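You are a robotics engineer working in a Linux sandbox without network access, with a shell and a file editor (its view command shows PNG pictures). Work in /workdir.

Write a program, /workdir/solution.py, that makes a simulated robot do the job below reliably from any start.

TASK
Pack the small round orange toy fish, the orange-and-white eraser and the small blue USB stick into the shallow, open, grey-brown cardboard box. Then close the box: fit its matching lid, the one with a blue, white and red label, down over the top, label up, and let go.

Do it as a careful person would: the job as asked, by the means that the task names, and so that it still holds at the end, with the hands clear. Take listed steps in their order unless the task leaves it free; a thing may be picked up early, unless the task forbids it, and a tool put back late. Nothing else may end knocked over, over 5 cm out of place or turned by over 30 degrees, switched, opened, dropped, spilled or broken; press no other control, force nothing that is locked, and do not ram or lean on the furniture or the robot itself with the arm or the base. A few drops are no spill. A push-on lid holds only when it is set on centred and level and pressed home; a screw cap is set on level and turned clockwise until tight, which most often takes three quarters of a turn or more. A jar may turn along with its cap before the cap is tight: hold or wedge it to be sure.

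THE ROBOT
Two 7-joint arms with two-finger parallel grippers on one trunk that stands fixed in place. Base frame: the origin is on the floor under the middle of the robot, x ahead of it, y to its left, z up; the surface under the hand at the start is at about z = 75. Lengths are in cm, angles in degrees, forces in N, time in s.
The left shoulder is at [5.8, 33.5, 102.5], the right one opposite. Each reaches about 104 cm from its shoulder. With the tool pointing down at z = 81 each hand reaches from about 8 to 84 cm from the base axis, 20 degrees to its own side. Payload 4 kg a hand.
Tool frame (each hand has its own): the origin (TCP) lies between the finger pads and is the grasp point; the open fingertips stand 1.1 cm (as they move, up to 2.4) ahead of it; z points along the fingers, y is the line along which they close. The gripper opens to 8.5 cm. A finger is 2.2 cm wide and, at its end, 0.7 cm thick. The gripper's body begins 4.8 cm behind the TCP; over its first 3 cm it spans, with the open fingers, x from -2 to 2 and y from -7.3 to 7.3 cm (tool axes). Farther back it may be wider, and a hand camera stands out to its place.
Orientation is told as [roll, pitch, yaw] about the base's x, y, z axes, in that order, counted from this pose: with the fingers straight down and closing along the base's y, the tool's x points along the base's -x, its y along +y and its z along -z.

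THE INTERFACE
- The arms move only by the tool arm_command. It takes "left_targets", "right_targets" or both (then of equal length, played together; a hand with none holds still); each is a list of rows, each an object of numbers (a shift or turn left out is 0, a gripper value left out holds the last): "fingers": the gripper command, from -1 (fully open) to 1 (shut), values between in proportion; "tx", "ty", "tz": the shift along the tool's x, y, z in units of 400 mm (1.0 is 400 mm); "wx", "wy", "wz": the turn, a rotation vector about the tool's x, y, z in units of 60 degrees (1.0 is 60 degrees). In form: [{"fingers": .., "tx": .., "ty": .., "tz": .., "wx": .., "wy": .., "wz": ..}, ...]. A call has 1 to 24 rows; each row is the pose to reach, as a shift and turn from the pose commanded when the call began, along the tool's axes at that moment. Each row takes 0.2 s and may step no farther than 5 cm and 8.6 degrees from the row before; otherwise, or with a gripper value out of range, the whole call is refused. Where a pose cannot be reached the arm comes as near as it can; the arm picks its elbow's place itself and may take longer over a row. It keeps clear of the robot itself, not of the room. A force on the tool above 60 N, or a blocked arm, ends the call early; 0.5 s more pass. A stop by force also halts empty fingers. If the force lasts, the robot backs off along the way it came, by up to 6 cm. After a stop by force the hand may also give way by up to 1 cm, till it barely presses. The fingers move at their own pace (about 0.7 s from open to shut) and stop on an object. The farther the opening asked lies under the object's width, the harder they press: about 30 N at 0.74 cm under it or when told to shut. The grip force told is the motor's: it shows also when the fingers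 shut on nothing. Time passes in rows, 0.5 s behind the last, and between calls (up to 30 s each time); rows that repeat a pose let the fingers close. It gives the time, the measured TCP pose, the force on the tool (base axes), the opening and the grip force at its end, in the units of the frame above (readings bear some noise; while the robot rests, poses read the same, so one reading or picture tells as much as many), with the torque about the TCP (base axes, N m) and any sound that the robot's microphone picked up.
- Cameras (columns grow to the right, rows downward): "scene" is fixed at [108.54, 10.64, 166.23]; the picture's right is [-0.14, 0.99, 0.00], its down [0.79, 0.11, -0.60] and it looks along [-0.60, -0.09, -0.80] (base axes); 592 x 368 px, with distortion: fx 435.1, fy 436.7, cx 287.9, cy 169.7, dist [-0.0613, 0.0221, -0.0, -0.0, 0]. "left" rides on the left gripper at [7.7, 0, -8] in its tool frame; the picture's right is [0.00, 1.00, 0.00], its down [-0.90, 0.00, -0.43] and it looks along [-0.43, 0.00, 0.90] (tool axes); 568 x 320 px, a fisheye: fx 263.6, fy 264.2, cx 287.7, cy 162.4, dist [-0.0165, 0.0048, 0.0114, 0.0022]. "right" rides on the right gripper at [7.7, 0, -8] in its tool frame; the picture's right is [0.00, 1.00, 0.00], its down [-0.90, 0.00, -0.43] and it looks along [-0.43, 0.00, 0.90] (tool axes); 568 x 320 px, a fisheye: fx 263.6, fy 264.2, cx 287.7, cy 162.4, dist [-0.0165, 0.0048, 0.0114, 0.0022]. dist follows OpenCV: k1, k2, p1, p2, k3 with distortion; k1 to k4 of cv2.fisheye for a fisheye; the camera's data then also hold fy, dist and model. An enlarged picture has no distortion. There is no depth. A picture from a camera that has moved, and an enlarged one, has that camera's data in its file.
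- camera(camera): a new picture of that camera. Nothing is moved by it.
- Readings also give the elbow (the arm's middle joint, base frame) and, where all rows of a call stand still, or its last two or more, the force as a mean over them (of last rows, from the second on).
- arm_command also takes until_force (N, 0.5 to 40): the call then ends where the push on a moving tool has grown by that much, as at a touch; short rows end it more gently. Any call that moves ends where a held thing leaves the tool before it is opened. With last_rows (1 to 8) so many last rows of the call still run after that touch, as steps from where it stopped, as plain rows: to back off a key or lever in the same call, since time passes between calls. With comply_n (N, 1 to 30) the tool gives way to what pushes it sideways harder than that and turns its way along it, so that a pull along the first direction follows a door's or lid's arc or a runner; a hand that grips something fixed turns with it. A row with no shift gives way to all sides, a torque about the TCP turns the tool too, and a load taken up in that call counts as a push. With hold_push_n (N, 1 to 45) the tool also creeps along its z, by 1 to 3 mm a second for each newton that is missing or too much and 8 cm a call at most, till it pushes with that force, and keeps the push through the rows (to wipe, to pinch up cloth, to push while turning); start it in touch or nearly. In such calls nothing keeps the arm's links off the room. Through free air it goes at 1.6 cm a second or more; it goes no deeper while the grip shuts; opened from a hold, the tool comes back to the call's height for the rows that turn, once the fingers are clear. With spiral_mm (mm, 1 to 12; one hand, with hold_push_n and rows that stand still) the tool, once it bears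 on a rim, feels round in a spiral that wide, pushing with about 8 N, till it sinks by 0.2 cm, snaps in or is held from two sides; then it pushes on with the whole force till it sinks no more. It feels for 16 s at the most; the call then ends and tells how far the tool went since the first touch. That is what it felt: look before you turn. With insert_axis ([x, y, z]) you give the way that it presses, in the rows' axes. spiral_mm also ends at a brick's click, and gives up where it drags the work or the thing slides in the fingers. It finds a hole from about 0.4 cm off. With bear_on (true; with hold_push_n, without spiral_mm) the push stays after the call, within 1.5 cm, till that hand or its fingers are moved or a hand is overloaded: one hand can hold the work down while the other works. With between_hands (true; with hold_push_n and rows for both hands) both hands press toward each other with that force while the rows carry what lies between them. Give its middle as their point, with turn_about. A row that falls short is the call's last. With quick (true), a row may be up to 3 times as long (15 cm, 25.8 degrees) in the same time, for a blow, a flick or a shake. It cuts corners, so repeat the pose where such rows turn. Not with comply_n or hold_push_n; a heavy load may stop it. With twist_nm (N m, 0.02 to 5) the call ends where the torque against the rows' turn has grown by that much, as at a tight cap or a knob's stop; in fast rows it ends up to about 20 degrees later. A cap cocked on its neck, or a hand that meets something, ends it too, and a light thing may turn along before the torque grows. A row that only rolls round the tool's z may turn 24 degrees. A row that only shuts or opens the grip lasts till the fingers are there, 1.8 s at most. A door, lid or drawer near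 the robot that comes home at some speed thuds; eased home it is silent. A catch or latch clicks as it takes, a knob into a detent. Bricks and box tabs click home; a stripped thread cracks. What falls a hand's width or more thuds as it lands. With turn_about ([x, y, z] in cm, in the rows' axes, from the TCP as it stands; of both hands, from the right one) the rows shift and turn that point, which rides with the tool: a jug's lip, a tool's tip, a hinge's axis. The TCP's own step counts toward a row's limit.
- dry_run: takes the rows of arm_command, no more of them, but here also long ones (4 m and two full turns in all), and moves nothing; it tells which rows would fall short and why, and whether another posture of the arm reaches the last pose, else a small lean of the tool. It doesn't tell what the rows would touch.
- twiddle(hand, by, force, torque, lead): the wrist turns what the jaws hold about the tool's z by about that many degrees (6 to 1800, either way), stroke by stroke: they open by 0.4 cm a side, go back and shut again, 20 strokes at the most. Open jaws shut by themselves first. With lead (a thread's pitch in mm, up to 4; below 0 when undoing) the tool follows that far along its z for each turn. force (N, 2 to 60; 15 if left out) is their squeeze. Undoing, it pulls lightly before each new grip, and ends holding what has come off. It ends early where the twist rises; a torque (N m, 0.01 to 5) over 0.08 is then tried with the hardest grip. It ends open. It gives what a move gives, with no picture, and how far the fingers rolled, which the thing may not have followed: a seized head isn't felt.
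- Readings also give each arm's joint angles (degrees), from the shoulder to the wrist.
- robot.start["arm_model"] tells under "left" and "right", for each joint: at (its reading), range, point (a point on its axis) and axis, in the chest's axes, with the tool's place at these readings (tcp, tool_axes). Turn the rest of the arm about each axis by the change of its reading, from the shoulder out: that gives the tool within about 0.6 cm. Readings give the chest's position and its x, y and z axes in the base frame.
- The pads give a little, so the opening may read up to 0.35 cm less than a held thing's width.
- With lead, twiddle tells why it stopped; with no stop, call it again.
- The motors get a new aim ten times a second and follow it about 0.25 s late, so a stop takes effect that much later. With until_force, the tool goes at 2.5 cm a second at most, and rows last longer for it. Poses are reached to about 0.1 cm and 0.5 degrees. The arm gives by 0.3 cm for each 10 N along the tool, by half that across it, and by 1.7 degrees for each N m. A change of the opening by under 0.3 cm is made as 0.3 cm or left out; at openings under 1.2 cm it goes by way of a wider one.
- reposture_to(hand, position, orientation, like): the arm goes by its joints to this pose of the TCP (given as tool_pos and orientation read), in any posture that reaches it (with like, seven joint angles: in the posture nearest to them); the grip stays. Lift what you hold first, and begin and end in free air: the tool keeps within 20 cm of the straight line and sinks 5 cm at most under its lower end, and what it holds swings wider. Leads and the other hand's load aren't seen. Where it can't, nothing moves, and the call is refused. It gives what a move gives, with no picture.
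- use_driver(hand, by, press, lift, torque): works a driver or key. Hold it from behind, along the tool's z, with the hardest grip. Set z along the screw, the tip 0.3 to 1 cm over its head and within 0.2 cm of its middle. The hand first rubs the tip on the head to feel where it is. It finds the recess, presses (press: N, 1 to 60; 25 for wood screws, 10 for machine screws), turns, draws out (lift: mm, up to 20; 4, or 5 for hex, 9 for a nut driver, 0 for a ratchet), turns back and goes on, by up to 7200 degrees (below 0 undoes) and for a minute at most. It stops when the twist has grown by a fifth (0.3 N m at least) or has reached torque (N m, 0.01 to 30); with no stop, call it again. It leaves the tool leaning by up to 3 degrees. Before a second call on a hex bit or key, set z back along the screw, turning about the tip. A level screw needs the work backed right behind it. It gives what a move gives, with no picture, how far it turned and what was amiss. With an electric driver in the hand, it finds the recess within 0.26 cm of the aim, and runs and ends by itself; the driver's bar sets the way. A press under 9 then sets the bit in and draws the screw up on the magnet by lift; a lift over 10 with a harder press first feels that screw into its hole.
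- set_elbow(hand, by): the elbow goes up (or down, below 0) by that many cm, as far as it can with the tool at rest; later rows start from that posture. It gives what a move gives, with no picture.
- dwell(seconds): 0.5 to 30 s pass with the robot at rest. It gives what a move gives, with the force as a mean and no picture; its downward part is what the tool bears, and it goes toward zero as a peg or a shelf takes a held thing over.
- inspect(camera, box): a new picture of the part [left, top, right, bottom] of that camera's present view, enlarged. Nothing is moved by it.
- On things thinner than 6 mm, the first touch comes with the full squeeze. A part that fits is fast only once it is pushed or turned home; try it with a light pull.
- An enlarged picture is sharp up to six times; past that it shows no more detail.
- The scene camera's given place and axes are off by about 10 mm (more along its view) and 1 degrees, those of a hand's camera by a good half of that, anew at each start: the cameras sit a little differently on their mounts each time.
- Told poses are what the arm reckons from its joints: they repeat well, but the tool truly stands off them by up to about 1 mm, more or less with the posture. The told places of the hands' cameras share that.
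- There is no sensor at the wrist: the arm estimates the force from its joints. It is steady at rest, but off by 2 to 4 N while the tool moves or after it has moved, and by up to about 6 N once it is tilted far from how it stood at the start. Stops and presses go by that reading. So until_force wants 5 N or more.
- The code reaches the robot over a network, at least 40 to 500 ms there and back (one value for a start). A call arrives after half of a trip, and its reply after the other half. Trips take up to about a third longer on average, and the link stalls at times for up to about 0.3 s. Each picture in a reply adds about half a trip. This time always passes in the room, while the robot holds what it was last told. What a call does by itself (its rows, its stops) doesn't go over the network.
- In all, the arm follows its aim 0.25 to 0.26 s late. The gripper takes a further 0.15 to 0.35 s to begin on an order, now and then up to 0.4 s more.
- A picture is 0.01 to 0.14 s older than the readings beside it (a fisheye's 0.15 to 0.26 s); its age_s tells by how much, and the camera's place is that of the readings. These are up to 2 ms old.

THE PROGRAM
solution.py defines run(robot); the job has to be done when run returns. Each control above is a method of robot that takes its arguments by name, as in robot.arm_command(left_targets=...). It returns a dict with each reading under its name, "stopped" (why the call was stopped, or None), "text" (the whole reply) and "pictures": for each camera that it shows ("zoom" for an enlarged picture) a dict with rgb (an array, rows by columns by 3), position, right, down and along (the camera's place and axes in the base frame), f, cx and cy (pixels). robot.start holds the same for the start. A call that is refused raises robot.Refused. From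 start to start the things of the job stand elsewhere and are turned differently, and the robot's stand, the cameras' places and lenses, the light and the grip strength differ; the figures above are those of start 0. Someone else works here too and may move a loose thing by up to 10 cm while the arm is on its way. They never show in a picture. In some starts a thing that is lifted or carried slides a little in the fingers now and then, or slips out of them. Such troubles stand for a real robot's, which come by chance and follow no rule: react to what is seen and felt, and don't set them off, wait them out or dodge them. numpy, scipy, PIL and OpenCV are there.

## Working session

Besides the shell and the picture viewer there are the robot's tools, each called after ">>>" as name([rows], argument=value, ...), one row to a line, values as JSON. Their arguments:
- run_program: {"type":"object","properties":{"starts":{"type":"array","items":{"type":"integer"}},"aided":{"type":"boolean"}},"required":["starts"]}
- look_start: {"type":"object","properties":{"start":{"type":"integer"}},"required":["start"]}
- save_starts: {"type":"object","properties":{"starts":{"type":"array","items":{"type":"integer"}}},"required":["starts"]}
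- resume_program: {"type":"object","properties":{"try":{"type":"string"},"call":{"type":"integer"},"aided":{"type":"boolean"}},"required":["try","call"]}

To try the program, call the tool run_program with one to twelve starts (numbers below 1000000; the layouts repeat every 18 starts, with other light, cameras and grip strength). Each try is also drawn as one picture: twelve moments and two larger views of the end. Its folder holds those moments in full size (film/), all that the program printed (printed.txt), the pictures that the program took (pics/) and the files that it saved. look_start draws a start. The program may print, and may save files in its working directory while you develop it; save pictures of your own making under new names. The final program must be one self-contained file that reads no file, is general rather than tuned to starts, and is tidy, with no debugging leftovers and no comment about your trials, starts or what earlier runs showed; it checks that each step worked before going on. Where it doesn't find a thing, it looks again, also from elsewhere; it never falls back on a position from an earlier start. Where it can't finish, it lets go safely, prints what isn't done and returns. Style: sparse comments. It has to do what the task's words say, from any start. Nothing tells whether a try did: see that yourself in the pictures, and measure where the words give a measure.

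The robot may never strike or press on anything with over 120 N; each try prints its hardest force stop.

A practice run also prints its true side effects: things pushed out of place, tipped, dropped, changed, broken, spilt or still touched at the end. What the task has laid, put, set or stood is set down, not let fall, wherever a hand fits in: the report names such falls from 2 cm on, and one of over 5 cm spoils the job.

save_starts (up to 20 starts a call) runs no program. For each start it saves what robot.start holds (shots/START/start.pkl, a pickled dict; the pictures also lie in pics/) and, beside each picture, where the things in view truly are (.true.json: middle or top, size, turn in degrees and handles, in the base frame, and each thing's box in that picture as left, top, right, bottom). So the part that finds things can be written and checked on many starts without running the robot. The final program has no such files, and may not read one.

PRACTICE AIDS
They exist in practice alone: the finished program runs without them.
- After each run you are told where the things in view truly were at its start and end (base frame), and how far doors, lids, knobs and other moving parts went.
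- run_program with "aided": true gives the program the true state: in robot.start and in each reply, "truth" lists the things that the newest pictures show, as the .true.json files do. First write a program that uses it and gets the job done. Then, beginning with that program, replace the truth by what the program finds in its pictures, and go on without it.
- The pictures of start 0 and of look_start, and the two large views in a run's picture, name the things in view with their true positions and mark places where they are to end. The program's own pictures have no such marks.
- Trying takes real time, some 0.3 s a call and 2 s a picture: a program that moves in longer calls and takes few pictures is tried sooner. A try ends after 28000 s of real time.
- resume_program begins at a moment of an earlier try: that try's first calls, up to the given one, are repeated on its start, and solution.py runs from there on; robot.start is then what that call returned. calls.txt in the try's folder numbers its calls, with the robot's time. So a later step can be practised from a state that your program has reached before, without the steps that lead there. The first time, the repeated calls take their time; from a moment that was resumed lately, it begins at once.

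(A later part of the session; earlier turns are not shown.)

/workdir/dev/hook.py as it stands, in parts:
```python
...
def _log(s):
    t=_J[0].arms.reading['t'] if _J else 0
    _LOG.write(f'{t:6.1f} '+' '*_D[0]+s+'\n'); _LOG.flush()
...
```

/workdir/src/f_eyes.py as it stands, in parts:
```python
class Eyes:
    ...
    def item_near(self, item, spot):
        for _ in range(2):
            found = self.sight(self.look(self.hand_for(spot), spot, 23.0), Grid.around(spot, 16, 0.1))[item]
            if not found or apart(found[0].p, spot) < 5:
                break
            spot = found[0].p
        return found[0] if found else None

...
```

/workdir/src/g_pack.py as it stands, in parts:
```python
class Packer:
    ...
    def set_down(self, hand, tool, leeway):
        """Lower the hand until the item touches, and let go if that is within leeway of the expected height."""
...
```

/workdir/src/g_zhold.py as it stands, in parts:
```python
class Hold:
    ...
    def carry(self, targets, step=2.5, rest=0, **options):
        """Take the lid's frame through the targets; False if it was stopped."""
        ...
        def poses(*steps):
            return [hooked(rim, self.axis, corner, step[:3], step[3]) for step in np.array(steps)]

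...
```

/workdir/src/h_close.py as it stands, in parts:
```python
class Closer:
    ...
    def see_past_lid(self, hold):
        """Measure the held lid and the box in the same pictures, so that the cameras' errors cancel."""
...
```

```bash
cd /workdir && cat src/g_zhold.py src/h_close.py; cat dev/hook.py dev/lg.sh build.sh
```

```text
class Hold:
    """The lid between the open fingers of both hands."""

    def __init__(self, arms, eyes, axis):
        self.arms, self.eyes, self.axis = arms, eyes, axis
        self.frame = clasp_frame(eyes.lid, axis)
        self.lid_in_frame = self.frame.inverse() @ eyes.lid
        self.taken = self.set_on = False

    def take(self):
        arms, low = self.arms, clasp(self.frame, self.axis, CLASP_GAP)
        arms.move_both({hand: tool.shifted(3 * UP) for hand, tool in low.items()}, 2.0)
        arms.move_both(low, 1.0, until_force=7)
        if all(arms.pose(hand).p[2] < tool.p[2] + 0.3 for hand, tool in low.items()):
            self.taken = arms.move_both(clasp(self.frame, self.axis, -SQUEEZE), 0.4, rest=1)
        return self.firm()

    def firm(self):
        """With the lid between them the hands stand farther apart than they were told to."""
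        hands = clasp(self.frame, self.axis, -SQUEEZE / 2)
        span = np.linalg.norm(self.arms.pose("left").p - self.arms.pose("right").p)
        return self.taken and span > np.linalg.norm(hands["left"].p - hands["right"].p)

    def correct(self, lid):
        self.eyes.lid, self.frame = lid, lid @ self.lid_in_frame.inverse()

    def carry(self, targets, step=2.5, rest=0, **options):
        """Take the lid's frame through the targets; False if it was stopped."""
        grips = {hand: self.frame.inverse() @ self.arms.aim[hand] for hand in SIDE}
        path = [self.frame]
        for target in targets:
            path += between(path[-1], target, step, 5.0, 100.0)
        path = path[1:] + path[-1:] * rest
        done = self.arms.follow({hand: [pose @ grip for pose in path] for hand, grip in grips.items()}, **options)
        self.correct(self.arms.aim["right"] @ grips["right"].inverse() @ self.lid_in_frame)
        return done

    def fit_over(self, rim):
        """Hook one corner of the lid over the rim, nudge the box square into it, then level and lower the lid."""
        corner = np.where(rim.R[0, :2] < 0, 1, -1)

        def poses(*steps):
            return [hooked(rim, self.axis, corner, step[:3], step[3]) for step in np.array(steps)]

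        self.carry(poses((0.55, 0.55, 0.9, 1.15)), 2.0)
        if not self.carry(poses((0.55, 0.55, -0.75, 1.15)), 0.4, until_force=6) or not self.firm():
            return False
        nudges = [(-0.3, 0.55), (-0.2, 0.55), (-0.2, -0.35), (-0.2, -0.25), (-0.35, -0.25), (-0.2, -0.2)]
        self.carry(poses(*[(x, y, -0.75, 1.15) for x, y in nudges for _ in range(2)]), 0.3)
        self.carry(poses((-0.2, -0.2, -0.75, 0.55), (-0.2, -0.2, -0.8, 0), (-0.2, -0.2, -1.5, 0)), 0.25, until_force=7)
        self.set_on = True
        return True

    def let_go(self):
        arms = self.arms
        outward = (SQUEEZE + 1.0) * self.taken * level_unit(arms.aim["left"].p - arms.aim["right"].p)
        arms.move_both({hand: arms.aim[hand].shifted(side * outward) for hand, side in SIDE.items()}, 0.5)
        arms.move_both({hand: arms.drawn_in(hand, arms.aim[hand].shifted(9 * UP)) for hand in SIDE}, 3.0)


class Closer:
    """Brings the lid to the box between both hands and fits it on."""

    def __init__(self, arms, eyes):
        self.arms, self.eyes = arms, eyes
        self.clutter = self.rest = None

    def close(self):
        eyes, barred = self.eyes, []
        for _ in range(10):
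            eyes.find_lid()
            if self.seated():
                if self.press_home():
                    return
                if self.seated():
                    continue
            if eyes.lid.p[2] == TABLE or self.clutter is None:
                self.survey()
            axis, slide = plan_lid(self.arms, eyes.lid, eyes.box, self.clutter, barred)
            if axis is None:
                raise GiveUp("there is no room to take the lid with both hands")
            if slide:
                self.slide_lid(slide)
            elif not self.put_lid_on(axis):
                barred.append(axis)
        raise GiveUp("the lid would not go on")

    def seated(self):
        return abs(self.eyes.lid.p[2] - SEATED) < 0.4 and self.eyes.lid.tilt < 2.0

    def survey(self):
        """Measure the box and map what else stands around it and the lid."""
        eyes, grid = self.eyes, Grid(*AREA, 0.25)
        views = [eyes.last_view] + [eyes.look("right", block.p, 38.0, [20]) for block in (eyes.lid, eyes.box)]
        eyes.find_box("right")
        known = grid.covered(eyes.lid, LID, 1.5) | grid.covered(eyes.box, BOX, 2.2)
        self.clutter = Clutter(views + [eyes.last_view], grid, known)

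    def touch_lid(self, hand, yaw):
        """Set the open fingertips on the middle of the lid; gives the height of its top there."""
        arms, eyes = self.arms, self.eyes
        tool = tool_over(eyes.lid(LID[2] * UP), yaw, 0.0, OPEN, 0.0)
        arms.make_room_for(hand)
        if not arms.travel(hand, arms.drawn_in(hand, tool.shifted(10 * UP))) or not eyes.lid_unmoved([hand]):
            return None
        arms.move(hand, tool.shifted(2 * UP))
        if arms.move(hand, tool.shifted(-1.0 * UP), step=0.4, until_force=6):
            return None
        return arms.pose(hand).p[2] - tip_ahead(OPEN)

    def slide_lid(self, poses):
        """Drag the lid under the fingertips. It follows a turn only while it slides, so the hand circles."""
        arms, lid, goal = self.arms, self.eyes.lid, poses[-1]
        hand = arms.nearer_hand((lid.p + goal.p) / 2)
        top = self.touch_lid(hand, arms.yaw_for_roll(hand, lid.p, 100) - wrap(goal.yaw - lid.yaw) / 2)
        if top is None or abs(top - TABLE - LID[2]) > 0.5:
            return
        path = [arms.aim[hand].shifted(-0.4 * UP)] * 2
        for start, end in zip([lid] + poses, poses):
            now, twist = path[-1], 1.05 * wrap(end.yaw - start.yaw)
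            count = 6 * int(np.ceil(abs(twist) / 14 - 0.1))
            for i in range(count + 1 if count else 0):
                path.append(Pose(now.p + WOBBLE * spin(60.0 * i)[:, 0], spin(twist * i / count) @ now.R))
            path += between(path[-1], Pose(now.p + end.p - start.p, path[-1].R), 1.5, 8.0, 120.0 * SIDE[hand])
        arms.follow({hand: path})
        self.eyes.lid = goal

    def press_home(self):
        """Press the lid down; it is home if its top then lies level, one thickness of card over the rim."""
        arms, eyes = self.arms, self.eyes
        hand = arms.nearer_hand(eyes.lid.p)
        yaws = [eyes.lid.yaw, eyes.lid.yaw + 180]
        top = self.touch_lid(hand, min(yaws, key=lambda yaw: abs(arms.wrist_roll(hand, eyes.lid.p, yaw) - 105)))
        home = top is not None and abs(top - LID[2] - SEATED) < 0.35
        if home:
            arms.move(hand, arms.aim[hand].shifted(-0.6 * UP), step=0.3, rest=2)
        eyes.find_lid()
        return home and self.seated()

    def put_lid_on(self, axis):
        """One go at taking the lid to the box; False if it can't be done with this hold."""
        arms, eyes = self.arms, self.eyes
        hover = clasp(clasp_frame(eyes.lid, axis).shifted(9 * UP), axis, CLASP_GAP)
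        if not all(arms.travel(hand, arms.drawn_in(hand, hover[hand])) for hand in ("right", "left")):
            return False
        if not eyes.lid_unmoved(SIDE):
            return True
        frame, seat = clasp_frame(eyes.lid, axis), clasp_frame(eyes.box, axis)
        lifted = Pose(at(frame.p, max(CARRY_Z, frame.p[2] + 2.5)), spin(frame.yaw))
        way = [frame, lifted, *between(lifted, Pose(at(seat.p, CARRY_Z), seat.R), 8.0, 20.0, 100.0)]
        if not arms.reachable({hand: [clasp(pose, axis, 0.0)[hand] for pose in way] for hand in SIDE}):
            return False
        if eyes.lid.p[2] == TABLE:
            self.rest = eyes.lid
        hold = Hold(arms, eyes, axis)
        try:
            if hold.take():
                hold.carry([lifted])
                self.deliver(hold)
        finally:
            if hold.firm() and not hold.set_on:
                self.put_back(hold)
            hold.let_go()
        return True

    def deliver(self, hold):
        eyes = self.eyes
        for _ in range(3):
            hold.carry([self.beside_box(hold.axis)], rest=2)
            if not hold.firm() or not self.see_past_lid(hold):
                return
            if hold.fit_over(clasp_frame(eyes.box, hold.axis).shifted(BOX[2] * UP)) or not hold.firm():
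                return
            hold.carry([Pose(at(hold.frame.p, CARRY_Z), spin(hold.frame.yaw))])

    def beside_box(self, axis):
        """Where to hold the lid, over the table and in reach, so that both cameras see a part of the box."""
        seat = clasp_frame(self.eyes.box, axis)

        def cost(pose):
            stretch = max(self.arms.stretch(hand, tool.p, tool.R) for hand, tool in clasp(pose, axis, 0).items())
            inland = self.clutter.grid.lookup(self.clutter.inland, [pose.p])[0]
            return pose.p[0] / 16 + 2 * max(stretch - 70, 0) + max(4 - inland, 0)

        return min((Pose(at(seat([0, side * 7.0, 0]), CARRY_Z), seat.R) for side in (1, -1)), key=cost)

    def see_past_lid(self, hold):
        """Measure the held lid and the box in the same pictures, so that the cameras' errors cancel."""
        eyes = self.eyes
        views = [eyes.view(hand) for hand in SIDE]
        lid = fit_block(views, eyes.lid, LID, HELD)
        if not lid.good:
            return False
        hold.correct(lid.pose)
        for view in views:
            view.hide(lid.pose(rim_points(LID, LID[2])), 6)
        for spread in (KNOWN, ROUGH):
            box = fit_block(views, eyes.box, BOX, spread)
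            if box.good:
                eyes.box = box.pose
                return True
        return False

    def put_back(self, hold):
        rest = clasp_frame(self.rest or self.eyes.lid, hold.axis)
        hold.carry([Pose(at(pose.p, CARRY_Z), spin(pose.yaw)) for pose in (hold.frame, rest)])
        hold.carry([rest], 0.6, until_force=6)


def run(robot):
    arms = Arms(robot)
    eyes = Eyes(robot, arms)
    packer, closed = Packer(arms, eyes), False
    try:
        eyes.get_bearings()
        for item in ITEMS * 2:
            if item not in eyes.packed:
                packer.pack(item)
        if len(eyes.packed) == len(ITEMS):
            Closer(arms, eyes).close()
            closed = True
    except (GiveUp, robot.Refused) as error:
        print(f"Stopped: {error}")
    for hand in SIDE:
        arms.park(hand)
    left = [f"the {item.name} is not packed" for item in ITEMS if item not in eyes.packed]
    print("Done." if closed else "Not done: " + "; ".join(left + ["the box is not closed."]))


# ---- dev tracing
np.set_printoptions(precision=2, suppress=True, linewidth=200)
_LOG=open('log.txt','w'); _J=[]; _T={}; _D=[0]
def _f(x):
    if isinstance(x,Pose): return f'<{x.p} y{(x.yaw if x.R[2,2]>0 else heading(-x.R[:,0])):.1f} t{x.tilt:.1f}>'
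    if isinstance(x,Fit): return f'Fit({_f(x.pose)} sh{x.shares} sl{x.slack:.3f} {x.mount if x.mount is not None else ""} {"good" if x.good else "BAD"})'
    if isinstance(x,Sighting): return f'S({x.p[:2]} y{x.pose.yaw:.0f} m{x.misfit:.1f})'
    if isinstance(x,Grasp): return f'G({_f(x.tool)} o{x.opening:.1f} {x.room})'
    if isinstance(x,Item): return x.name
    if isinstance(x,View): return 'v'+x.camera+str(getattr(x,'n',''))
    for n in ('ROUGH','KNOWN','HELD','ASKEW'):
        if x is globals()[n]: return n
    if isinstance(x,(list,tuple)): return '['+' '.join(map(_f,x))+']'
    if isinstance(x,dict): return ' '.join(f'{_f(k)}={_f(v)}' for k,v in x.items() if not(isinstance(v,list) and not v))
    if x is BOX: return 'BOX'
    if x is LID: return 'LID'
    if isinstance(x,(np.ndarray,str,int,bool,np.bool_,type(None))): return str(x)
    if isinstance(x,float): return f'{x:.2f}'
    return ''
def _log(s):
    t=_J[0].arms.reading['t'] if _J else 0
    _LOG.write(f'{t:6.1f} '+' '*_D[0]+s+'\n'); _LOG.flush()
def _wrap(fn,name,enter=False):
    def w(*a,**k):
        if enter: _log(f'> {name} {_f(a)}')
        _D[0]+=1
        try: r=fn(*a,**k)
        finally: _D[0]-=1
        _log(f'{name} {"" if enter else _f(a)+_f(k)} -> {_f(r)}'); return r
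    return w
for _n in('fit_block','plan_pick','plan_place','plan_lid'): globals()[_n]=_wrap(globals()[_n],_n)
for _c in [c for c in globals().values() if isinstance(c,type) and c.__name__ in('Hold','Eyes','Packer','Closer')]:
    for _n in('locate','find_item','pick','place','slide_lid','put_lid_on','press_home','fit_over','deliver','put_back','calibrate'):
        if _n in _c.__dict__: setattr(_c,_n,_wrap(_c.__dict__[_n],_n,True))
    for _n in('touch_lid','take','box_unmoved','lid_unmoved','see_past_lid','item_near','set_down'):
        if _n in _c.__dict__: setattr(_c,_n,_wrap(_c.__dict__[_n],_n))
_arr=Arms.arrived
def _arrived(s,h):
    a=s.aim[h]; r=_arr(s,h)
    if not r: _log(f'NOT ARRIVED {h} {_f(a)} {_f(s.pose(h))} q{s.reading[h+"_joint angles"]} '+s.reading['text'].split('\n')[-1][:200])
    return r
Arms.arrived=_arrived
_N={'toy fish':'fish','eraser':'eraser','usb stick':'usb','flat cardboard box':'box','cardboard box lid':'lid'}
class _R:
    def __init__(s,r): s.r=r; s.start=r.start; s.Refused=r.Refused; s.n=0; s.pics={}
    def __getattr__(s,n):
        def call(**k):
            r=getattr(s.r,n)(**k); s.n+=1
            if n=='camera':
                for t in r.get('truth',[]):
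                    v=(t['centre'],t.get('yaw'),t.get('tilt'))
                    if t['name'] in _N and _T.get(t['name'])!=v: _T[t['name']]=v; _log(f'TRUTH {_N[t["name"]]} {v}')
            if r.get('stopped'): _log(f'STOP call {s.n}: {r["stopped"][:110]} L{r["left_tool_pos"]} R{r["right_tool_pos"]} w{r["left_width"]},{r["right_width"]}')
            elif n=='arm_command' and len([1 for x in k if x.endswith('targets')])==2: _log(f'two call {s.n}: L{r["left_tool_pos"]} F{r["left_force"]} R{r["right_tool_pos"]} F{r["right_force"]}')
            elif n=='arm_command' and any(x.get('fingers')==1 for v in k.values() if isinstance(v,list) for x in v): _log(f'grip call {s.n}: w {r["left_width"]},{r["right_width"]} f {r["left_gripper_force"]},{r["right_gripper_force"]}')
            if n=='dry_run': _log('dry '+r['text'][:300])
            for l in r.get('text','').split('\n'):
                if 'sound' in l or 'heard' in l or 'microphone' in l: _log('SOUND '+l)
            return r
        return call
_VS=[]
_vi=View.__init__
def _vinit(s,picture,camera,mounts,tool=None,width=OPEN):
    _vi(s,picture,camera,mounts,tool,width); s.n=len(_VS); _VS.append((picture,camera,{k:v.copy() for k,v in mounts.items()},None if tool is None else (tool.p,tool.R),width,dict(_T)))
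View.__init__=_vinit
_cb=Eyes.check_box
def _cb2(s,h): _cb(s,h); _log('packed '+_f(s.packed))
Eyes.check_box=_cb2
_ji=Eyes.__init__
def _jinit(s,*r): _ji(s,*r); _J.append(s)
Eyes.__init__=_jinit
_run=run
def run(robot):
    import pickle
    try: _run(_R(robot))
    finally:
        pickle.dump([({**p,'rgb':cv2.imencode('.jpg',p['rgb'],[1,97])[1]},*r) for p,*r in _VS],open('views.pkl','wb'))
#!/bin/bash
# lg.sh run_start from to [pattern to drop]
awk -v a=$2 -v b=$3 '$1>=a && $1<=b' /workdir/runs/$1/log.txt | grep -v -E "${4:-zzzz}" | sed -e 's/  */ /g' -e 's/ t0.0>/>/g' -e 's/ 75\. \]/]/g' -e 's/chest axes.*//' -e 's/stopped in row/row/' -e 's/the force on the tool changed by as much as was asked; the commanded pose now li/force/' | cut -c1-${W:-190}
#!/bin/bash
cd /workdir; cat src/*.py > solution.py; [ "$1" = final ] || cat dev/hook.py >> solution.py; python3 -c "import runpy,os; os.chdir('/tmp'); runpy.run_path('/workdir/solution.py')"
```

```bash
cd /workdir && W=220 dev/lg.sh 010_start0 0 310
```

```text
 0.0 > locate [ LID <[ 50. -37. 75.] y105.0> right]
 13.9 TRUTH fish ([60.3, 0.2, 76.5], -140.0, 0)
 13.9 TRUTH box ([46.8, 3.4, 76.9], 107.0, 0)
 13.9 TRUTH eraser ([60.9, 8.7, 75.6], 120.0, 0)
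 13.9 TRUTH usb ([72.1, 38.3, 75.4], -70.0, 90)
 13.9 TRUTH lid ([49.2, -36.7, 75.9], 107.0, 0)
 13.9 > calibrate [ right LID <[ 49. -37. 75.] y105.0>]
 23.2 fit_block [[vright4 vright5 vright6] <[ 49. -37. 75.] y105.0> LID]calibrate=True -> Fit(<[ 49.17 -36.75] y107.3> sh[0.86 0.92 0.78] sl0.013 [-0.26 -0.28 0.5 0.27 -0.11 0.23] good)
 23.2 calibrate -> True
 25.3 fit_block [[vright7] <[ 49. -37. 75.] y105.0> LID ASKEW] -> Fit(<[ 49.19 -36.76 75.03] y107.3 t0.4> sh[0.9] sl0.022 good)
 25.3 fit_block [[vright7] <[ 49.5 -37.] y105.0> LID ASKEW] -> Fit(<[ 49.18 -36.76 75.02] y107.3 t0.3> sh[0.9] sl0.022 good)
 25.3 fit_block [[vright7] <[ 50. -37.5 78.15] y105.0> LID ASKEW] -> Fit(<[ 49.18 -36.76 75.02] y107.3 t0.3> sh[0.9] sl0.022 good)
 25.3 fit_block [[vright7] <[ 49.19 -36.76] y107.3> LID KNOWN] -> Fit(<[ 49.18 -36.76] y107.3> sh[0.89] sl0.022 good)
 25.3 locate -> <[ 49.18 -36.76] y107.3>
 25.3 > locate [ BOX <[47.5 4.] y105.0> left]
 33.1 > calibrate [ left BOX <[47. 3. 75.] y105.0>]
 43.6 fit_block [[vleft9 vleft10 vleft11] <[47. 3. 75.] y105.0> BOX]calibrate=True -> Fit(<[46.8 3.44] y106.6> sh[0.53 0.54 0.52] sl0.019 [ 0.26 0.63 -0.01 0.13 0.16 -0. ] good)
 43.6 calibrate -> True
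 46.0 fit_block [[vleft12] <[47. 3. 75.] y105.0> BOX ROUGH] -> Fit(<[46.82 3.43] y106.6> sh[0.51] sl0.033 good)
 46.0 fit_block [[vleft12] <[47.5 3.5] y105.0> BOX ROUGH] -> Fit(<[46.82 3.43] y106.6> sh[0.51] sl0.032 good)
 46.0 locate -> <[46.82 3.43] y106.6>
 46.0 packed 
 46.0 > find_item [ toy fish]
 48.7 item_near [ toy fish [58.83 0.07]] -> S([60.3 0.23] y-51 m0.4)
 48.7 find_item -> S([60.3 0.23] y-51 m0.4)
 48.7 > pick [ left toy fish S([60.3 0.23] y-51 m0.4)]
 48.7 plan_pick [ left toy fish S([60.3 0.23] y-51 m0.4) <[46.82 3.43] y106.6> []] -> G(<[60.3 0.23 78.28] y8.7> o3.5 [3.8 2.3])
 54.5 plan_pick [ left toy fish S([60.55 0.24] y-52 m0.4) <[46.82 3.43] y106.6> []] -> G(<[60.55 0.24 78.28] y-12.3> o4.0 [3.8 2.3])
 60.1 grip call 30: w 2.27,8.51 f 30.5,0.0
 61.6 pick -> G(<[60.55 0.24 78.28] y-12.3> o4.0 [3.8 2.3])
 61.6 > place [ left toy fish G(<[60.55 0.24 78.28] y-12.3> o4.0 [3.8 2.3])]
 63.1 plan_place [ left toy fish G(<[60.55 0.24 78.28] y-12.3> o4.0 [3.8 2.3]) <[46.82 3.43] y106.6> ] -> <[50.02 -0.31 78.58] y-16.3>
 65.1 TRUTH fish ([49.8, -0.3, 82.8], -144.0, 2)
 65.1 fit_block [[vleft15] <[46.82 3.43] y106.6> BOX KNOWN] -> Fit(<[46.84 3.55] y106.2> sh[0.42] sl0.050 good)
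 65.1 box_unmoved [ left] -> True
 65.1 STOP call 34: row 7 (left hand): force L[49.98, -0.33, 78.78] R[31.99, -49.98, 100.01] w2.27,8.51
 72.0 set_down [ left <[50.02 -0.31 78.58] y-16.3> 2.00] -> True
 72.0 place -> None
 72.0 > locate [ BOX <[46.82 3.43] y106.6> left]
 73.7 TRUTH fish ([49.8, -0.3, 76.9], -143.0, 0)
 73.7 fit_block [[vleft16] <[46.82 3.43] y106.6> BOX ROUGH] -> Fit(<[46.85 3.45] y106.8> sh[0.53] sl0.029 good)
 73.7 fit_block [[vleft16] <[47.5 3.5] y105.0> BOX ROUGH] -> Fit(<[46.85 3.45] y106.8> sh[0.53] sl0.029 good)
 73.7 locate -> <[46.85 3.45] y106.8>
 73.7 packed toy fish=S([50.01 -0.49] y-55 m0.6)
 73.7 > find_item [ eraser]
 76.6 item_near [ eraser [60.72 7.46]] -> S([61.54 7.87] y119 m0.3)
 76.6 find_item -> S([61.54 7.87] y119 m0.3)
 76.6 > pick [ left eraser S([61.54 7.87] y119 m0.3)]
 76.6 plan_pick [ left eraser S([61.54 7.87] y119 m0.3) <[46.85 3.45] y106.8> []] -> G(<[61.54 7.87 77.53] y119.1> o4.7 [8.4 2.25])
 81.1 plan_pick [ left eraser S([61.46 7.93] y119 m0.3) <[46.85 3.45] y106.8> []] -> G(<[61.46 7.93 77.53] y119.4> o4.7 [8.4 2.25])
 86.3 grip call 45: w 2.21,8.51 f 30.0,0.1
 88.0 pick -> G(<[61.46 7.93 77.53] y119.4> o4.7 [8.4 2.25])
 88.0 > place [ left eraser G(<[61.46 7.93 77.53] y119.4> o4.7 [8.4 2.25])]
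 89.6 plan_place [ left eraser G(<[61.46 7.93 77.53] y119.4> o4.7 [8.4 2.25]) <[46.85 3.45] y106.8> toy fish=S([50.01 -0.49] y-55 m0.6)] -> <[46.32 6.95 77.83] y123.8>
 92.5 TRUTH eraser ([45.8, 7.7, 81.9], 124.0, 0)
 92.5 fit_block [[vleft19] <[46.85 3.45] y106.8> BOX KNOWN] -> Fit(<[46.8 3.37] y106.0> sh[0.42] sl0.048 good)
 92.5 box_unmoved [ left] -> True
 92.5 STOP call 49: row 6 (left hand): force L[46.35, 7.05, 77.88] R[31.99, -49.98, 100.01] w2.21,8.51
 99.5 set_down [ left <[46.32 6.95 77.83] y123.8> 2.00] -> True
 99.5 place -> None
 99.5 > locate [ BOX <[46.85 3.45] y106.8> left]
 102.0 TRUTH eraser ([45.8, 7.7, 76.0], 124.0, 0)
 102.0 fit_block [[vleft20] <[46.85 3.45] y106.8> BOX ROUGH] -> Fit(<[46.78 3.45] y106.6> sh[0.52] sl0.032 good)
 102.0 fit_block [[vleft20] <[47.5 3.5] y105.0> BOX ROUGH] -> Fit(<[46.79 3.45] y106.6> sh[0.52] sl0.032 good)
 102.0 locate -> <[46.79 3.45] y106.6>
 102.0 packed toy fish=S([49.83 -0.41] y-49 m0.6) eraser=S([46.44 7.04] y123 m0.5)
 102.0 > find_item [ USB stick]
 106.0 item_near [ USB stick [71.13 38.21]] -> S([72.15 38.38] y20 m0.4)
 106.0 find_item -> S([72.15 38.38] y20 m0.4)
 106.0 > pick [ left USB stick S([72.15 38.38] y20 m0.4)]
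 106.0 plan_pick [ left USB stick S([72.15 38.38] y20 m0.4) <[46.79 3.45] y106.6> []] -> G(<[72.15 38.38 77.54] y20.0> o4.2 [6.4 1.8])
 111.2 plan_pick [ left USB stick S([72.18 38.34] y20 m0.4) <[46.79 3.45] y106.6> []] -> G(<[72.18 38.34 77.54] y20.0> o4.2 [6.4 1.8])
 116.9 grip call 60: w 1.79,8.51 f 29.5,0.1
 118.7 pick -> G(<[72.18 38.34 77.54] y20.0> o4.2 [6.4 1.8])
 118.7 > place [ left USB stick G(<[72.18 38.34 77.54] y20.0> o4.2 [6.4 1.8])]
 120.2 plan_place [ left USB stick G(<[72.18 38.34 77.54] y20.0> o4.2 [6.4 1.8]) <[46.79 3.45] y106.6> toy fish=S([49.83 -0.41] y-49 m0.6) eraser=S([46.44 7.04] y123 m0.5)] -> <[45.58 0.48 77.84] y33.7>
 125.6 TRUTH usb ([45.6, 0.4, 81.7], -56.0, 90)
 125.6 fit_block [[vleft23] <[46.79 3.45] y106.6> BOX KNOWN] -> Fit(<[46.93 3.43] y106.4> sh[0.76] sl0.025 good)
 125.6 box_unmoved [ left] -> True
 131.8 set_down [ left <[45.58 0.48 77.84] y33.7> 2.00] -> True
 131.8 place -> None
 131.8 > locate [ BOX <[46.79 3.45] y106.6> left]
 133.8 TRUTH fish ([50.0, -0.5, 76.9], -143.0, 0)
 133.8 TRUTH box ([47.0, 3.2, 76.9], 107.0, 0)
 133.8 TRUTH eraser ([46.0, 7.5, 76.0], 124.0, 0)
 133.8 TRUTH usb ([45.8, 0.2, 75.8], -56.0, 90)
 133.8 fit_block [[vleft24] <[46.79 3.45] y106.6> BOX ROUGH] -> Fit(<[47.03 3.26] y107.0> sh[0.53] sl0.029 good)
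 133.8 fit_block [[vleft24] <[47.5 3.5] y105.0> BOX ROUGH] -> Fit(<[47.03 3.26] y107.0> sh[0.52] sl0.029 good)
 133.8 locate -> <[47.03 3.26] y107.0>
 133.8 packed toy fish=S([50.19 -0.64] y-55 m0.8) eraser=S([46.67 6.82] y124 m0.5) USB stick=S([45.71 0.19] y34 m0.3)
 133.8 > locate [ LID <[ 49.18 -36.76] y107.3> right]
 140.6 fit_block [[vright25] <[ 49.18 -36.76] y107.3> LID ASKEW] -> Fit(<[ 49.17 -36.76 74.96] y107.4 t0.4> sh[0.83] sl0.023 good)
 140.6 fit_block [[vright25] <[ 49.5 -37.] y105.0> LID ASKEW] -> Fit(<[ 49.18 -36.76 74.96] y107.4 t0.4> sh[0.83] sl0.023 good)
 140.6 fit_block [[vright25] <[ 49.5 -35.5 78.15] y110.0> LID ASKEW] -> Fit(<[ 49.18 -36.76 74.96] y107.4 t0.4> sh[0.83] sl0.023 good)
 140.6 fit_block [[vright25] <[ 49.18 -36.76] y107.4> LID KNOWN] -> Fit(<[ 49.19 -36.77] y107.4> sh[0.83] sl0.023 good)
 140.6 locate -> <[ 49.19 -36.77] y107.4>
 149.7 > locate [ BOX <[47.03 3.26] y107.0> right]
 151.8 fit_block [[vright28] <[47.03 3.26] y107.0> BOX ROUGH] -> Fit(<[46.98 3.17] y107.1> sh[0.54] sl0.028 good)
 151.8 fit_block [[vright28] <[47.5 3.5] y105.0> BOX ROUGH] -> Fit(<[46.98 3.17] y107.1> sh[0.54] sl0.028 good)
 151.8 locate -> <[46.98 3.17] y107.1>
 151.8 plan_lid [ <[ 49.19 -36.77] y107.4> <[46.98 3.17] y107.1> []] -> [0 []]
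 151.8 > put_lid_on [ 0]
 161.1 fit_block [[vleft29 vright30] <[ 49.19 -36.77] y107.4> LID HELD] -> Fit(<[ 49.24 -36.58 75.3 ] y107.2 t0.9> sh[0.79 0.49] sl0.017 good)
 161.1 fit_block [[vleft29 vright30] <[ 49.24 -36.58] y107.2> LID KNOWN] -> Fit(<[ 49.16 -36.59] y107.1> sh[0.61 0.46] sl0.022 good)
 161.1 lid_unmoved [ left=1 right=-1] -> True
 161.1 dry every row is in reach
 161.1 two call 83: L[45.59, -25.04, 79.66] F[1.1, -0.9, 0.1] R[52.76, -48.17, 79.82] F[0.7, 2.0, -0.2]
 163.9 two call 84: L[45.63, -25.07, 76.78] F[1.4, -0.3, 1.4] R[52.8, -48.19, 76.86] F[1.1, 1.0, 1.2]
 165.8 two call 85: L[46.07, -26.43, 76.66] F[-1.7, 7.0, 2.3] R[52.39, -46.99, 76.91] F[1.8, -5.5, -0.5]
 167.9 take [] -> True
 167.9 two call 86: L[45.99, -26.37, 81.64] F[0.3, 6.0, -1.9] R[52.33, -46.93, 82.1] F[2.5, -5.1, -1.3]
 169.2 > deliver [ ]
 169.2 two call 87: L[50.55, 15.42, 81.9] F[-0.6, 5.3, -1.5] R[56.97, -5.12, 82.02] F[0.6, -6.0, -0.1]
 173.8 TRUTH lid ([53.7, 5.1, 81.2], 107.0, 1)
 173.8 fit_block [[vleft31 vright32] <[53.67 5.23 80.2 ] y107.1> LID HELD] -> Fit(<[53.68 5.2 80.42] y107.1 t0.7> sh[0.8 0.55] sl0.014 good)
 173.8 fit_block [[vleft31 vright32] <[46.98 3.17] y107.1> BOX KNOWN] -> Fit(<[46.88 3.18] y107.0> sh[0.52 0.7 ] sl0.048 good)
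 173.8 see_past_lid [ ] -> True
 173.8 > fit_over [ <[46.88 3.18 78.8 ] y107.0>]
 173.8 two call 90: L[43.1, 13.75, 81.59] F[0.5, 6.5, -1.4] R[49.43, -6.76, 83.13] F[1.6, -5.2, 0.0]
 176.4 two call 91: L[43.06, 13.72, 79.94] F[-0.4, 5.8, 0.7] R[49.39, -6.79, 81.53] F[0.1, -6.5, 0.7]
 178.1 two call 92: L[43.98, 13.24, 79.93] F[-0.2, 5.3, -0.9] R[50.32, -7.27, 81.45] F[2.8, -4.4, -0.1]
 182.0 two call 93: L[44.15, 13.11, 78.74] F[-1.1, 5.5, 0.9] R[50.6, -7.32, 79.02] F[2.6, -5.6, 2.2]
 184.6 fit_over -> True
 184.6 deliver -> None
 184.6 two call 94: L[43.85, 14.35, 78.86] F[1.2, -1.4, -0.1] R[50.97, -8.45, 79.04] F[0.0, 2.4, -0.7]
 186.2 two call 95: L[43.8, 14.28, 87.79] F[0.7, -1.2, -0.8] R[50.96, -8.45, 88.02] F[0.7, 0.0, 0.4]
 187.6 put_lid_on -> True
 187.6 > locate [ LID <[47.31 2.95 77.3 ] y107.0> right]
 193.5 TRUTH fish ([50.4, -1.0, 76.9], -143.0, 0)
 193.5 TRUTH box ([47.4, 2.7, 76.9], 107.0, 0)
 193.5 TRUTH eraser ([46.4, 7.0, 76.0], 124.0, 0)
 193.5 TRUTH usb ([46.1, -0.3, 75.8], -56.0, 90)
 193.5 TRUTH lid ([47.3, 2.8, 78.9], 107.0, 5)
 193.5 fit_block [[vright33] <[47.31 2.95 77.3 ] y107.0> LID ASKEW] -> Fit(<[47.25 2.65 78.02] y106.9 t4.9> sh[0.79] sl0.022 good)
 193.5 fit_block [[vright33] <[50.5 2.] y100.0> LID ASKEW] -> Fit(<[48.28 1.87 75.74] y103.8 t9.3> sh[0.28] sl0.043 BAD)
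 193.5 fit_block [[vright33] <[48. 2.5 78.15] y105.0> LID ASKEW] -> Fit(<[47.25 2.65 78.02] y106.9 t4.9> sh[0.79] sl0.022 good)
 193.5 locate -> <[47.25 2.65 78.02] y106.9 t4.9>
 193.5 plan_lid [ <[47.25 2.65 78.02] y106.9 t4.9> <[46.88 3.18] y107.0> []] -> [0 []]
 193.5 > put_lid_on [ 0]
 200.7 fit_block [[vleft34 vright35] <[47.25 2.65 78.02] y106.9 t4.9> LID HELD] -> Fit(<[47.26 2.9 78.21] y106.7 t4.4> sh[0.73 0.38] sl0.020 good)
 200.7 lid_unmoved [ left=1 right=-1] -> True
 200.7 dry every row is in reach
 200.7 two call 104: L[43.63, 14.52, 82.09] F[0.0, -0.8, 1.4] R[50.76, -8.61, 83.91] F[1.2, 1.2, -1.5]
 203.2 two call 105: L[43.69, 14.49, 79.08] F[0.4, 0.8, 0.0] R[50.82, -8.54, 80.94] F[0.7, -0.8, 0.3]
 205.1 two call 106: L[44.21, 13.18, 79.17] F[-0.8, 9.3, 0.6] R[50.45, -7.33, 80.87] F[0.3, -6.3, 0.7]
 207.1 take [] -> True
 207.1 two call 107: L[44.19, 13.14, 82.45] F[-0.4, 6.0, -2.8] R[50.48, -7.48, 82.57] F[2.7, -5.9, -0.1]
 208.1 > deliver [ ]
 208.1 two call 108: L[50.51, 15.41, 81.93] F[-0.4, 6.4, -0.5] R[56.85, -5.16, 81.99] F[0.8, -5.0, -0.2]
 209.8 TRUTH lid ([53.6, 5.1, 80.9], 107.0, 1)
 209.8 fit_block [[vleft36 vright37] <[53.57 5.23 80.2 ] y107.0> LID HELD] -> Fit(<[53.57 5.13 80.05] y107.0 t0.7> sh[0.79 0.54] sl0.014 good)
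 209.8 fit_block [[vleft36 vright37] <[46.88 3.18] y107.0> BOX KNOWN] -> Fit(<[47.18 2.91] y107.5> sh[0.49 0.59] sl0.048 good)
 209.8 see_past_lid [ ] -> True
 209.8 > fit_over [ <[47.18 2.91 78.8 ] y107.5>]
 209.8 two call 111: L[43.25, 13.45, 82.21] F[0.6, 6.2, -1.4] R[49.8, -6.99, 83.32] F[1.6, -5.8, 0.5]
 212.4 two call 112: L[43.24, 13.52, 80.47] F[-0.3, 6.7, -0.9] R[49.79, -7.0, 81.7] F[2.0, -5.0, 0.3]
 214.1 two call 113: L[44.18, 13.0, 80.46] F[-1.4, 5.2, -0.8] R[50.7, -7.49, 81.67] F[1.8, -5.5, -0.8]
 218.0 STOP call 114: row 9 (right hand): the force on the tool changed by as much as was asked; the commanded pose now l L[44.34, 13.06, 79.56] R[51.07, -7.6, 79.68] w8.51,8.51
 220.7 fit_over -> True
 220.7 deliver -> None
 220.7 two call 115: L[43.86, 14.4, 79.56] F[0.5, -1.0, -1.3] R[51.5, -8.95, 79.73] F[-0.2, 1.9, -1.5]
 222.2 two call 116: L[43.93, 14.39, 88.64] F[-0.2, 0.2, -2.0] R[51.51, -8.99, 88.83] F[0.1, 1.4, -0.8]
 223.5 put_lid_on -> True
 223.5 > locate [ LID <[47.68 2.65 77.82] y107.6 t0.2> right]
 230.5 NOT ARRIVED right <[44.6 0.42 95.61] y-144.2 t10.0> <[44.76 0.11 95.6 ] y-143.8 t10.0> q[34.3, 25.5, -10.0, 92.3, 7.4, 52.8, -10.8] 
 231.8 TRUTH fish ([50.7, -1.1, 76.9], -142.0, 0)
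 231.8 TRUTH box ([47.7, 2.5, 76.9], 108.0, 0)
 231.8 TRUTH eraser ([46.6, 6.8, 76.0], 125.0, 0)
 231.8 TRUTH usb ([46.5, -0.4, 75.8], -55.0, 90)
 231.8 TRUTH lid ([47.6, 2.7, 78.9], 108.0, 5)
 231.8 fit_block [[vright38] <[47.68 2.65 77.82] y107.6 t0.2> LID ASKEW] -> Fit(<[47.63 2.57 78.03] y107.6 t5.0> sh[0.79] sl0.022 good)
 231.8 fit_block [[vright38] <[51. 2. 75.] y105.0> LID ASKEW] -> Fit(<[47.38 1.3 76.4 ] y104.1 t8.0> sh[0.46] sl0.032 good)
 231.8 fit_block [[vright38] <[48.5 2.5 78.15] y105.0> LID ASKEW] -> Fit(<[47.63 2.57 78.03] y107.7 t5.0> sh[0.79] sl0.022 good)
 231.8 locate -> <[47.63 2.57 78.03] y107.6 t5.0>
 231.8 plan_lid [ <[47.63 2.57 78.03] y107.6 t5.0> <[47.18 2.91] y107.5> []] -> [0 []]
 231.8 > put_lid_on [ 0]
 239.1 fit_block [[vleft39 vright40] <[47.63 2.57 78.03] y107.6 t5.0> LID HELD] -> Fit(<[47.62 2.62 78.06] y107.7 t5.4> sh[0.44 0.6 ] sl0.021 good)
 239.1 lid_unmoved [ left=1 right=-1] -> True
 239.1 dry every row is in reach
 239.1 two call 127: L[43.93, 14.46, 81.63] F[0.6, 1.7, -0.4] R[51.19, -8.69, 83.98] F[1.6, 1.0, 1.0]
 241.7 two call 128: L[43.82, 14.42, 78.61] F[0.6, -0.4, 0.3] R[51.19, -8.73, 80.89] F[0.6, 2.2, -0.4]
 243.6 two call 129: L[44.36, 13.07, 78.78] F[-0.3, 6.5, 0.1] R[50.86, -7.39, 80.8] F[2.7, -5.1, 0.6]
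 245.6 take [] -> True
 245.6 two call 130: L[44.42, 12.98, 82.24] F[-0.6, 5.7, -2.3] R[50.86, -7.6, 82.3] F[1.7, -4.0, -1.4]
 246.7 > deliver [ ]
 246.7 two call 131: L[50.62, 15.38, 81.82] F[-1.4, 4.0, -1.3] R[57.07, -5.24, 81.9] F[0.0, -2.9, 0.8]
 248.4 TRUTH lid ([53.9, 5.1, 81.0], 108.0, 1)
 248.4 fit_block [[vleft41 vright42] <[53.85 5.02 80.2 ] y107.5> LID HELD] -> Fit(<[53.83 5.15 80.15] y107.5 t0.7> sh[0.83 0.73] sl0.014 good)
 248.4 fit_block [[vleft41 vright42] <[47.18 2.91] y107.5> BOX KNOWN] -> Fit(<[47.49 2.73] y108.3> sh[0.55 0.58] sl0.045 good)
 248.4 see_past_lid [ ] -> True
 248.4 > fit_over [ <[47.49 2.73 78.8 ] y108.3>]
 248.4 two call 134: L[43.47, 13.23, 81.87] F[0.6, 4.5, -1.8] R[50.07, -7.23, 83.29] F[2.1, -4.2, -0.5]
 251.0 two call 135: L[43.49, 13.23, 80.18] F[-1.6, 5.4, -0.9] R[50.11, -7.23, 81.75] F[1.1, -4.7, 1.0]
 252.7 two call 136: L[44.46, 12.74, 80.15] F[-1.0, 5.0, -0.5] R[51.09, -7.71, 81.69] F[1.3, -4.0, -1.1]
 256.6 STOP call 137: row 9 (right hand): the force on the tool changed by as much as was asked; the commanded pose now l L[44.58, 12.67, 79.05] R[51.44, -7.9, 79.52] w8.51,8.51
 259.5 fit_over -> True
 259.5 deliver -> None
 259.5 two call 138: L[44.2, 13.96, 79.09] F[1.5, -1.8, -1.7] R[51.87, -9.26, 79.6] F[0.6, 1.5, -0.8]
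 261.0 two call 139: L[44.23, 13.92, 88.11] F[1.7, 0.5, -2.2] R[51.93, -9.2, 88.55] F[-0.1, 0.5, -0.3]
 262.3 put_lid_on -> True
 262.3 > locate [ LID <[47.94 2.38 77.65] y108.6 t0.2> right]
 268.4 TRUTH fish ([51.1, -1.4, 76.9], -142.0, 0)
 268.4 TRUTH box ([48.0, 2.2, 76.9], 109.0, 0)
 268.4 TRUTH eraser ([46.9, 6.5, 76.0], 126.0, 0)
 268.4 TRUTH usb ([46.9, -0.7, 75.8], -55.0, 90)
 268.4 TRUTH lid ([48.0, 2.3, 78.1], 109.0, 0)
 268.4 fit_block [[vright43] <[47.94 2.38 77.65] y108.6 t0.2> LID ASKEW] -> Fit(<[48.07 2.19 77.22] y108.6 t0.1> sh[0.79] sl0.023 good)
 268.4 fit_block [[vright43] <[48. 1. 75.] y105.0> LID ASKEW] -> Fit(<[48.07 2.19 77.22] y108.6 t0.1> sh[0.79] sl0.023 good)
 268.4 fit_block [[vright43] <[49. 2.5 78.15] y105.0> LID ASKEW] -> Fit(<[48.07 2.2 77.22] y108.6 t0.1> sh[0.79] sl0.023 good)
 268.4 locate -> <[48.07 2.19 77.22] y108.6 t0.1>
 268.4 > press_home []
 274.3 NOT ARRIVED right <[ 32. -50. 100.] y-90.0> <[ 31.97 -50.06 100.28] y-90.2 t0.3> q[-44.1, 3.8, -11.6, 111.2, 1.2, 65.0, 121.8] 
 280.2 NOT ARRIVED left <[48.07 2.19 90.22] y108.6> <[48.15 2.41 90.07] y108.8 t0.2> q[17.0, 40.6, -33.0, 82.5, 23.0, 63.9, 17.3] 
 281.6 fit_block [[vleft44] <[48.07 2.19 77.22] y108.6 t0.1> LID HELD] -> Fit(<[48.17 2.32 77.41] y108.5 t0.8> sh[0.79] sl0.019 good)
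 281.6 lid_unmoved [ [left]] -> True
 283.1 STOP call 151: row 7 (left hand): force L[48.2, 2.13, 80.24] R[32.06, -49.96, 100.01] w8.51,8.51
 285.3 touch_lid [ left 108.63] -> 79.14
 286.8 > locate [ LID <[48.17 2.32 77.41] y108.5 t0.8> right]
 295.5 NOT ARRIVED right <[45.03 0.1 95.19] y-144.8 t10.0> <[45.27 0.05 94.89] y-144.8 t9.5> q[39.4, 26.2, -1.8, 92.0, 2.5, 52.4, -7.2] 
 296.8 TRUTH box ([48.1, 2.2, 76.9], 109.0, 0)
 296.8 fit_block [[vright45] <[48.17 2.32 77.41] y108.5 t0.8> LID ASKEW] -> Fit(<[48.01 2.21 77.22] y108.6> sh[0.8] sl0.023 good)
 296.8 fit_block [[vright45] <[48. 1. 75.] y105.0> LID ASKEW] -> Fit(<[48.02 2.2 77.22] y108.6> sh[0.8] sl0.023 good)
 296.8 fit_block [[vright45] <[49. 2.5 78.15] y105.0> LID ASKEW] -> Fit(<[48.01 2.2 77.22] y108.6> sh[0.8] sl0.023 good)
 296.8 locate -> <[48.02 2.2 77.22] y108.6>
 296.8 press_home -> True
 302.7 NOT ARRIVED right <[ 32. -50. 100.] y-90.0> <[ 31.83 -50.01 99.8 ] y-90.3 t0.4> q[-31.1, 3.4, 3.0, 112.5, -0.6, 63.9, 124.1] 
```

```bash
cd /workdir && ls runs/010_start0 && grep -n "114\|137" runs/010_start0/calls.txt | cut -c1-600; grep -rh "commanded pose now" runs/*/printed.txt runs/*/log.txt 2>/dev/null | awk 'length>260' | head -3 | cut -c1-500; cat shots/0/pics/*scene.true.json | python3 -c "
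import json,sys
d=json.load(sys.stdin)
for t in (d if isinstance(d,list) else d.get('things',d)):
    if 'box' in t['name']: print(t)"
```

```text
calls.txt
film
film.png
log.txt
pics
printed.txt
solution.py
views.pkl
114:114 220.7 s arm_command
137:137 259.5 s arm_command
{'name': 'flat cardboard box', 'centre': [46.8, 3.4, 76.9], 'size': [18.2, 12.2, 3.8], 'yaw': 107.0, 'tilt': 0, 'foot_top_z': [75.0, 78.8], 'box': [257, 154, 337, 210]}
{'name': 'cardboard box lid', 'centre': [49.2, -36.7, 75.9], 'size': [19.0, 13.0, 1.9], 'yaw': 107.0, 'tilt': 0, 'foot_top_z': [75.0, 76.9], 'box': [99, 146, 178, 200]}
```

```bash
cd /workdir && python3 - <<'E'
import re
p='src/g_zhold.py'; s=open(p).read()
old=s[s.index("        nudges = [(-0.3, 0.55)"):s.index("        self.set_on = True")]
new='''        nudges = [(-0.3, 0.55), (-0.3, -0.3), (-0.45, -0.3), (-0.45, -0.45)]
        self.carry(poses(*[(x, y, -0.75, 1.15) for x, y in nudges for _ in range(2)]), 0.3)
        # Pushing on keeps the box in this corner, which leaves all the play to the two far walls.
        self.carry(poses((-0.75, -0.75, -0.75, 0.5), (-0.75, -0.75, -0.8, 0), (-0.7, -0.7, -1.5, 0)), 0.2, until_force=7)
'''
open(p,'w').write(s.replace(old,new))
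p='dev/hook.py'; s=open(p).read()
s=s.replace("""            if r.get('stopped'): _log(""","""            if r.get('stopped') and not s.pics: s.pics=1; _log('FULL '+r['stopped'])
            if r.get('stopped'): _log(""")
open(p,'w').write(s)
E
cat > dev/sm.sh <<'E'
#!/bin/bash
# sm.sh run : short summary of each start of a run
for d in $(ls -d /workdir/runs/$1_start* | sort -V); do echo "== $(basename $d): $(tail -1 $d/printed.txt | cut -c1-150) t=$(tail -1 $d/log.txt | awk '{print $1}')"
grep -E "^ *[0-9.]+ +(> (pick|slide_lid|put_lid_on|fit_over|press_home|put_back)|pick -> None|fit_over -> False|take .*False|see_past_lid.*False|_unmoved.*False|calibrate -> False|item_near.*None|NOT ARR|SOUND|set_down.*False|press_home -> False|.*_unmoved.*False)" $d/log.txt | awk '{t=$1; $1=""; s=$0; gsub(/<.*/,"",s); gsub(/S\(.*/,"",s); gsub(/ +/," ",s); gsub(/ \[ /," ",s); sub(/^ > /,"",s); if ($0 ~ /False *$/ && s !~ /False/) s=s"False"; if ($0 ~ /None *$/ && s !~ /None/) s=s"None"; printf "%d:%s; ", t, s}'; echo; done
E
chmod +x dev/sm.sh; dev/sm.sh 010; ./build.sh
```

```text
== 010_start0: Done. t=302.7
48:pick left toy fish ; 76:pick left eraser ; 106:pick left USB stick ; 151:put_lid_on 0]; 173:fit_over ; 193:put_lid_on 0]; 209:fit_over ; 230: NOT ARRIVED right ; 231:put_lid_on 0]; 248:fit_over ; 268:press_home []; 274: NOT ARRIVED right ; 280: NOT ARRIVED left ; 295: NOT ARRIVED right ; 302: NOT ARRIVED right ; 
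```

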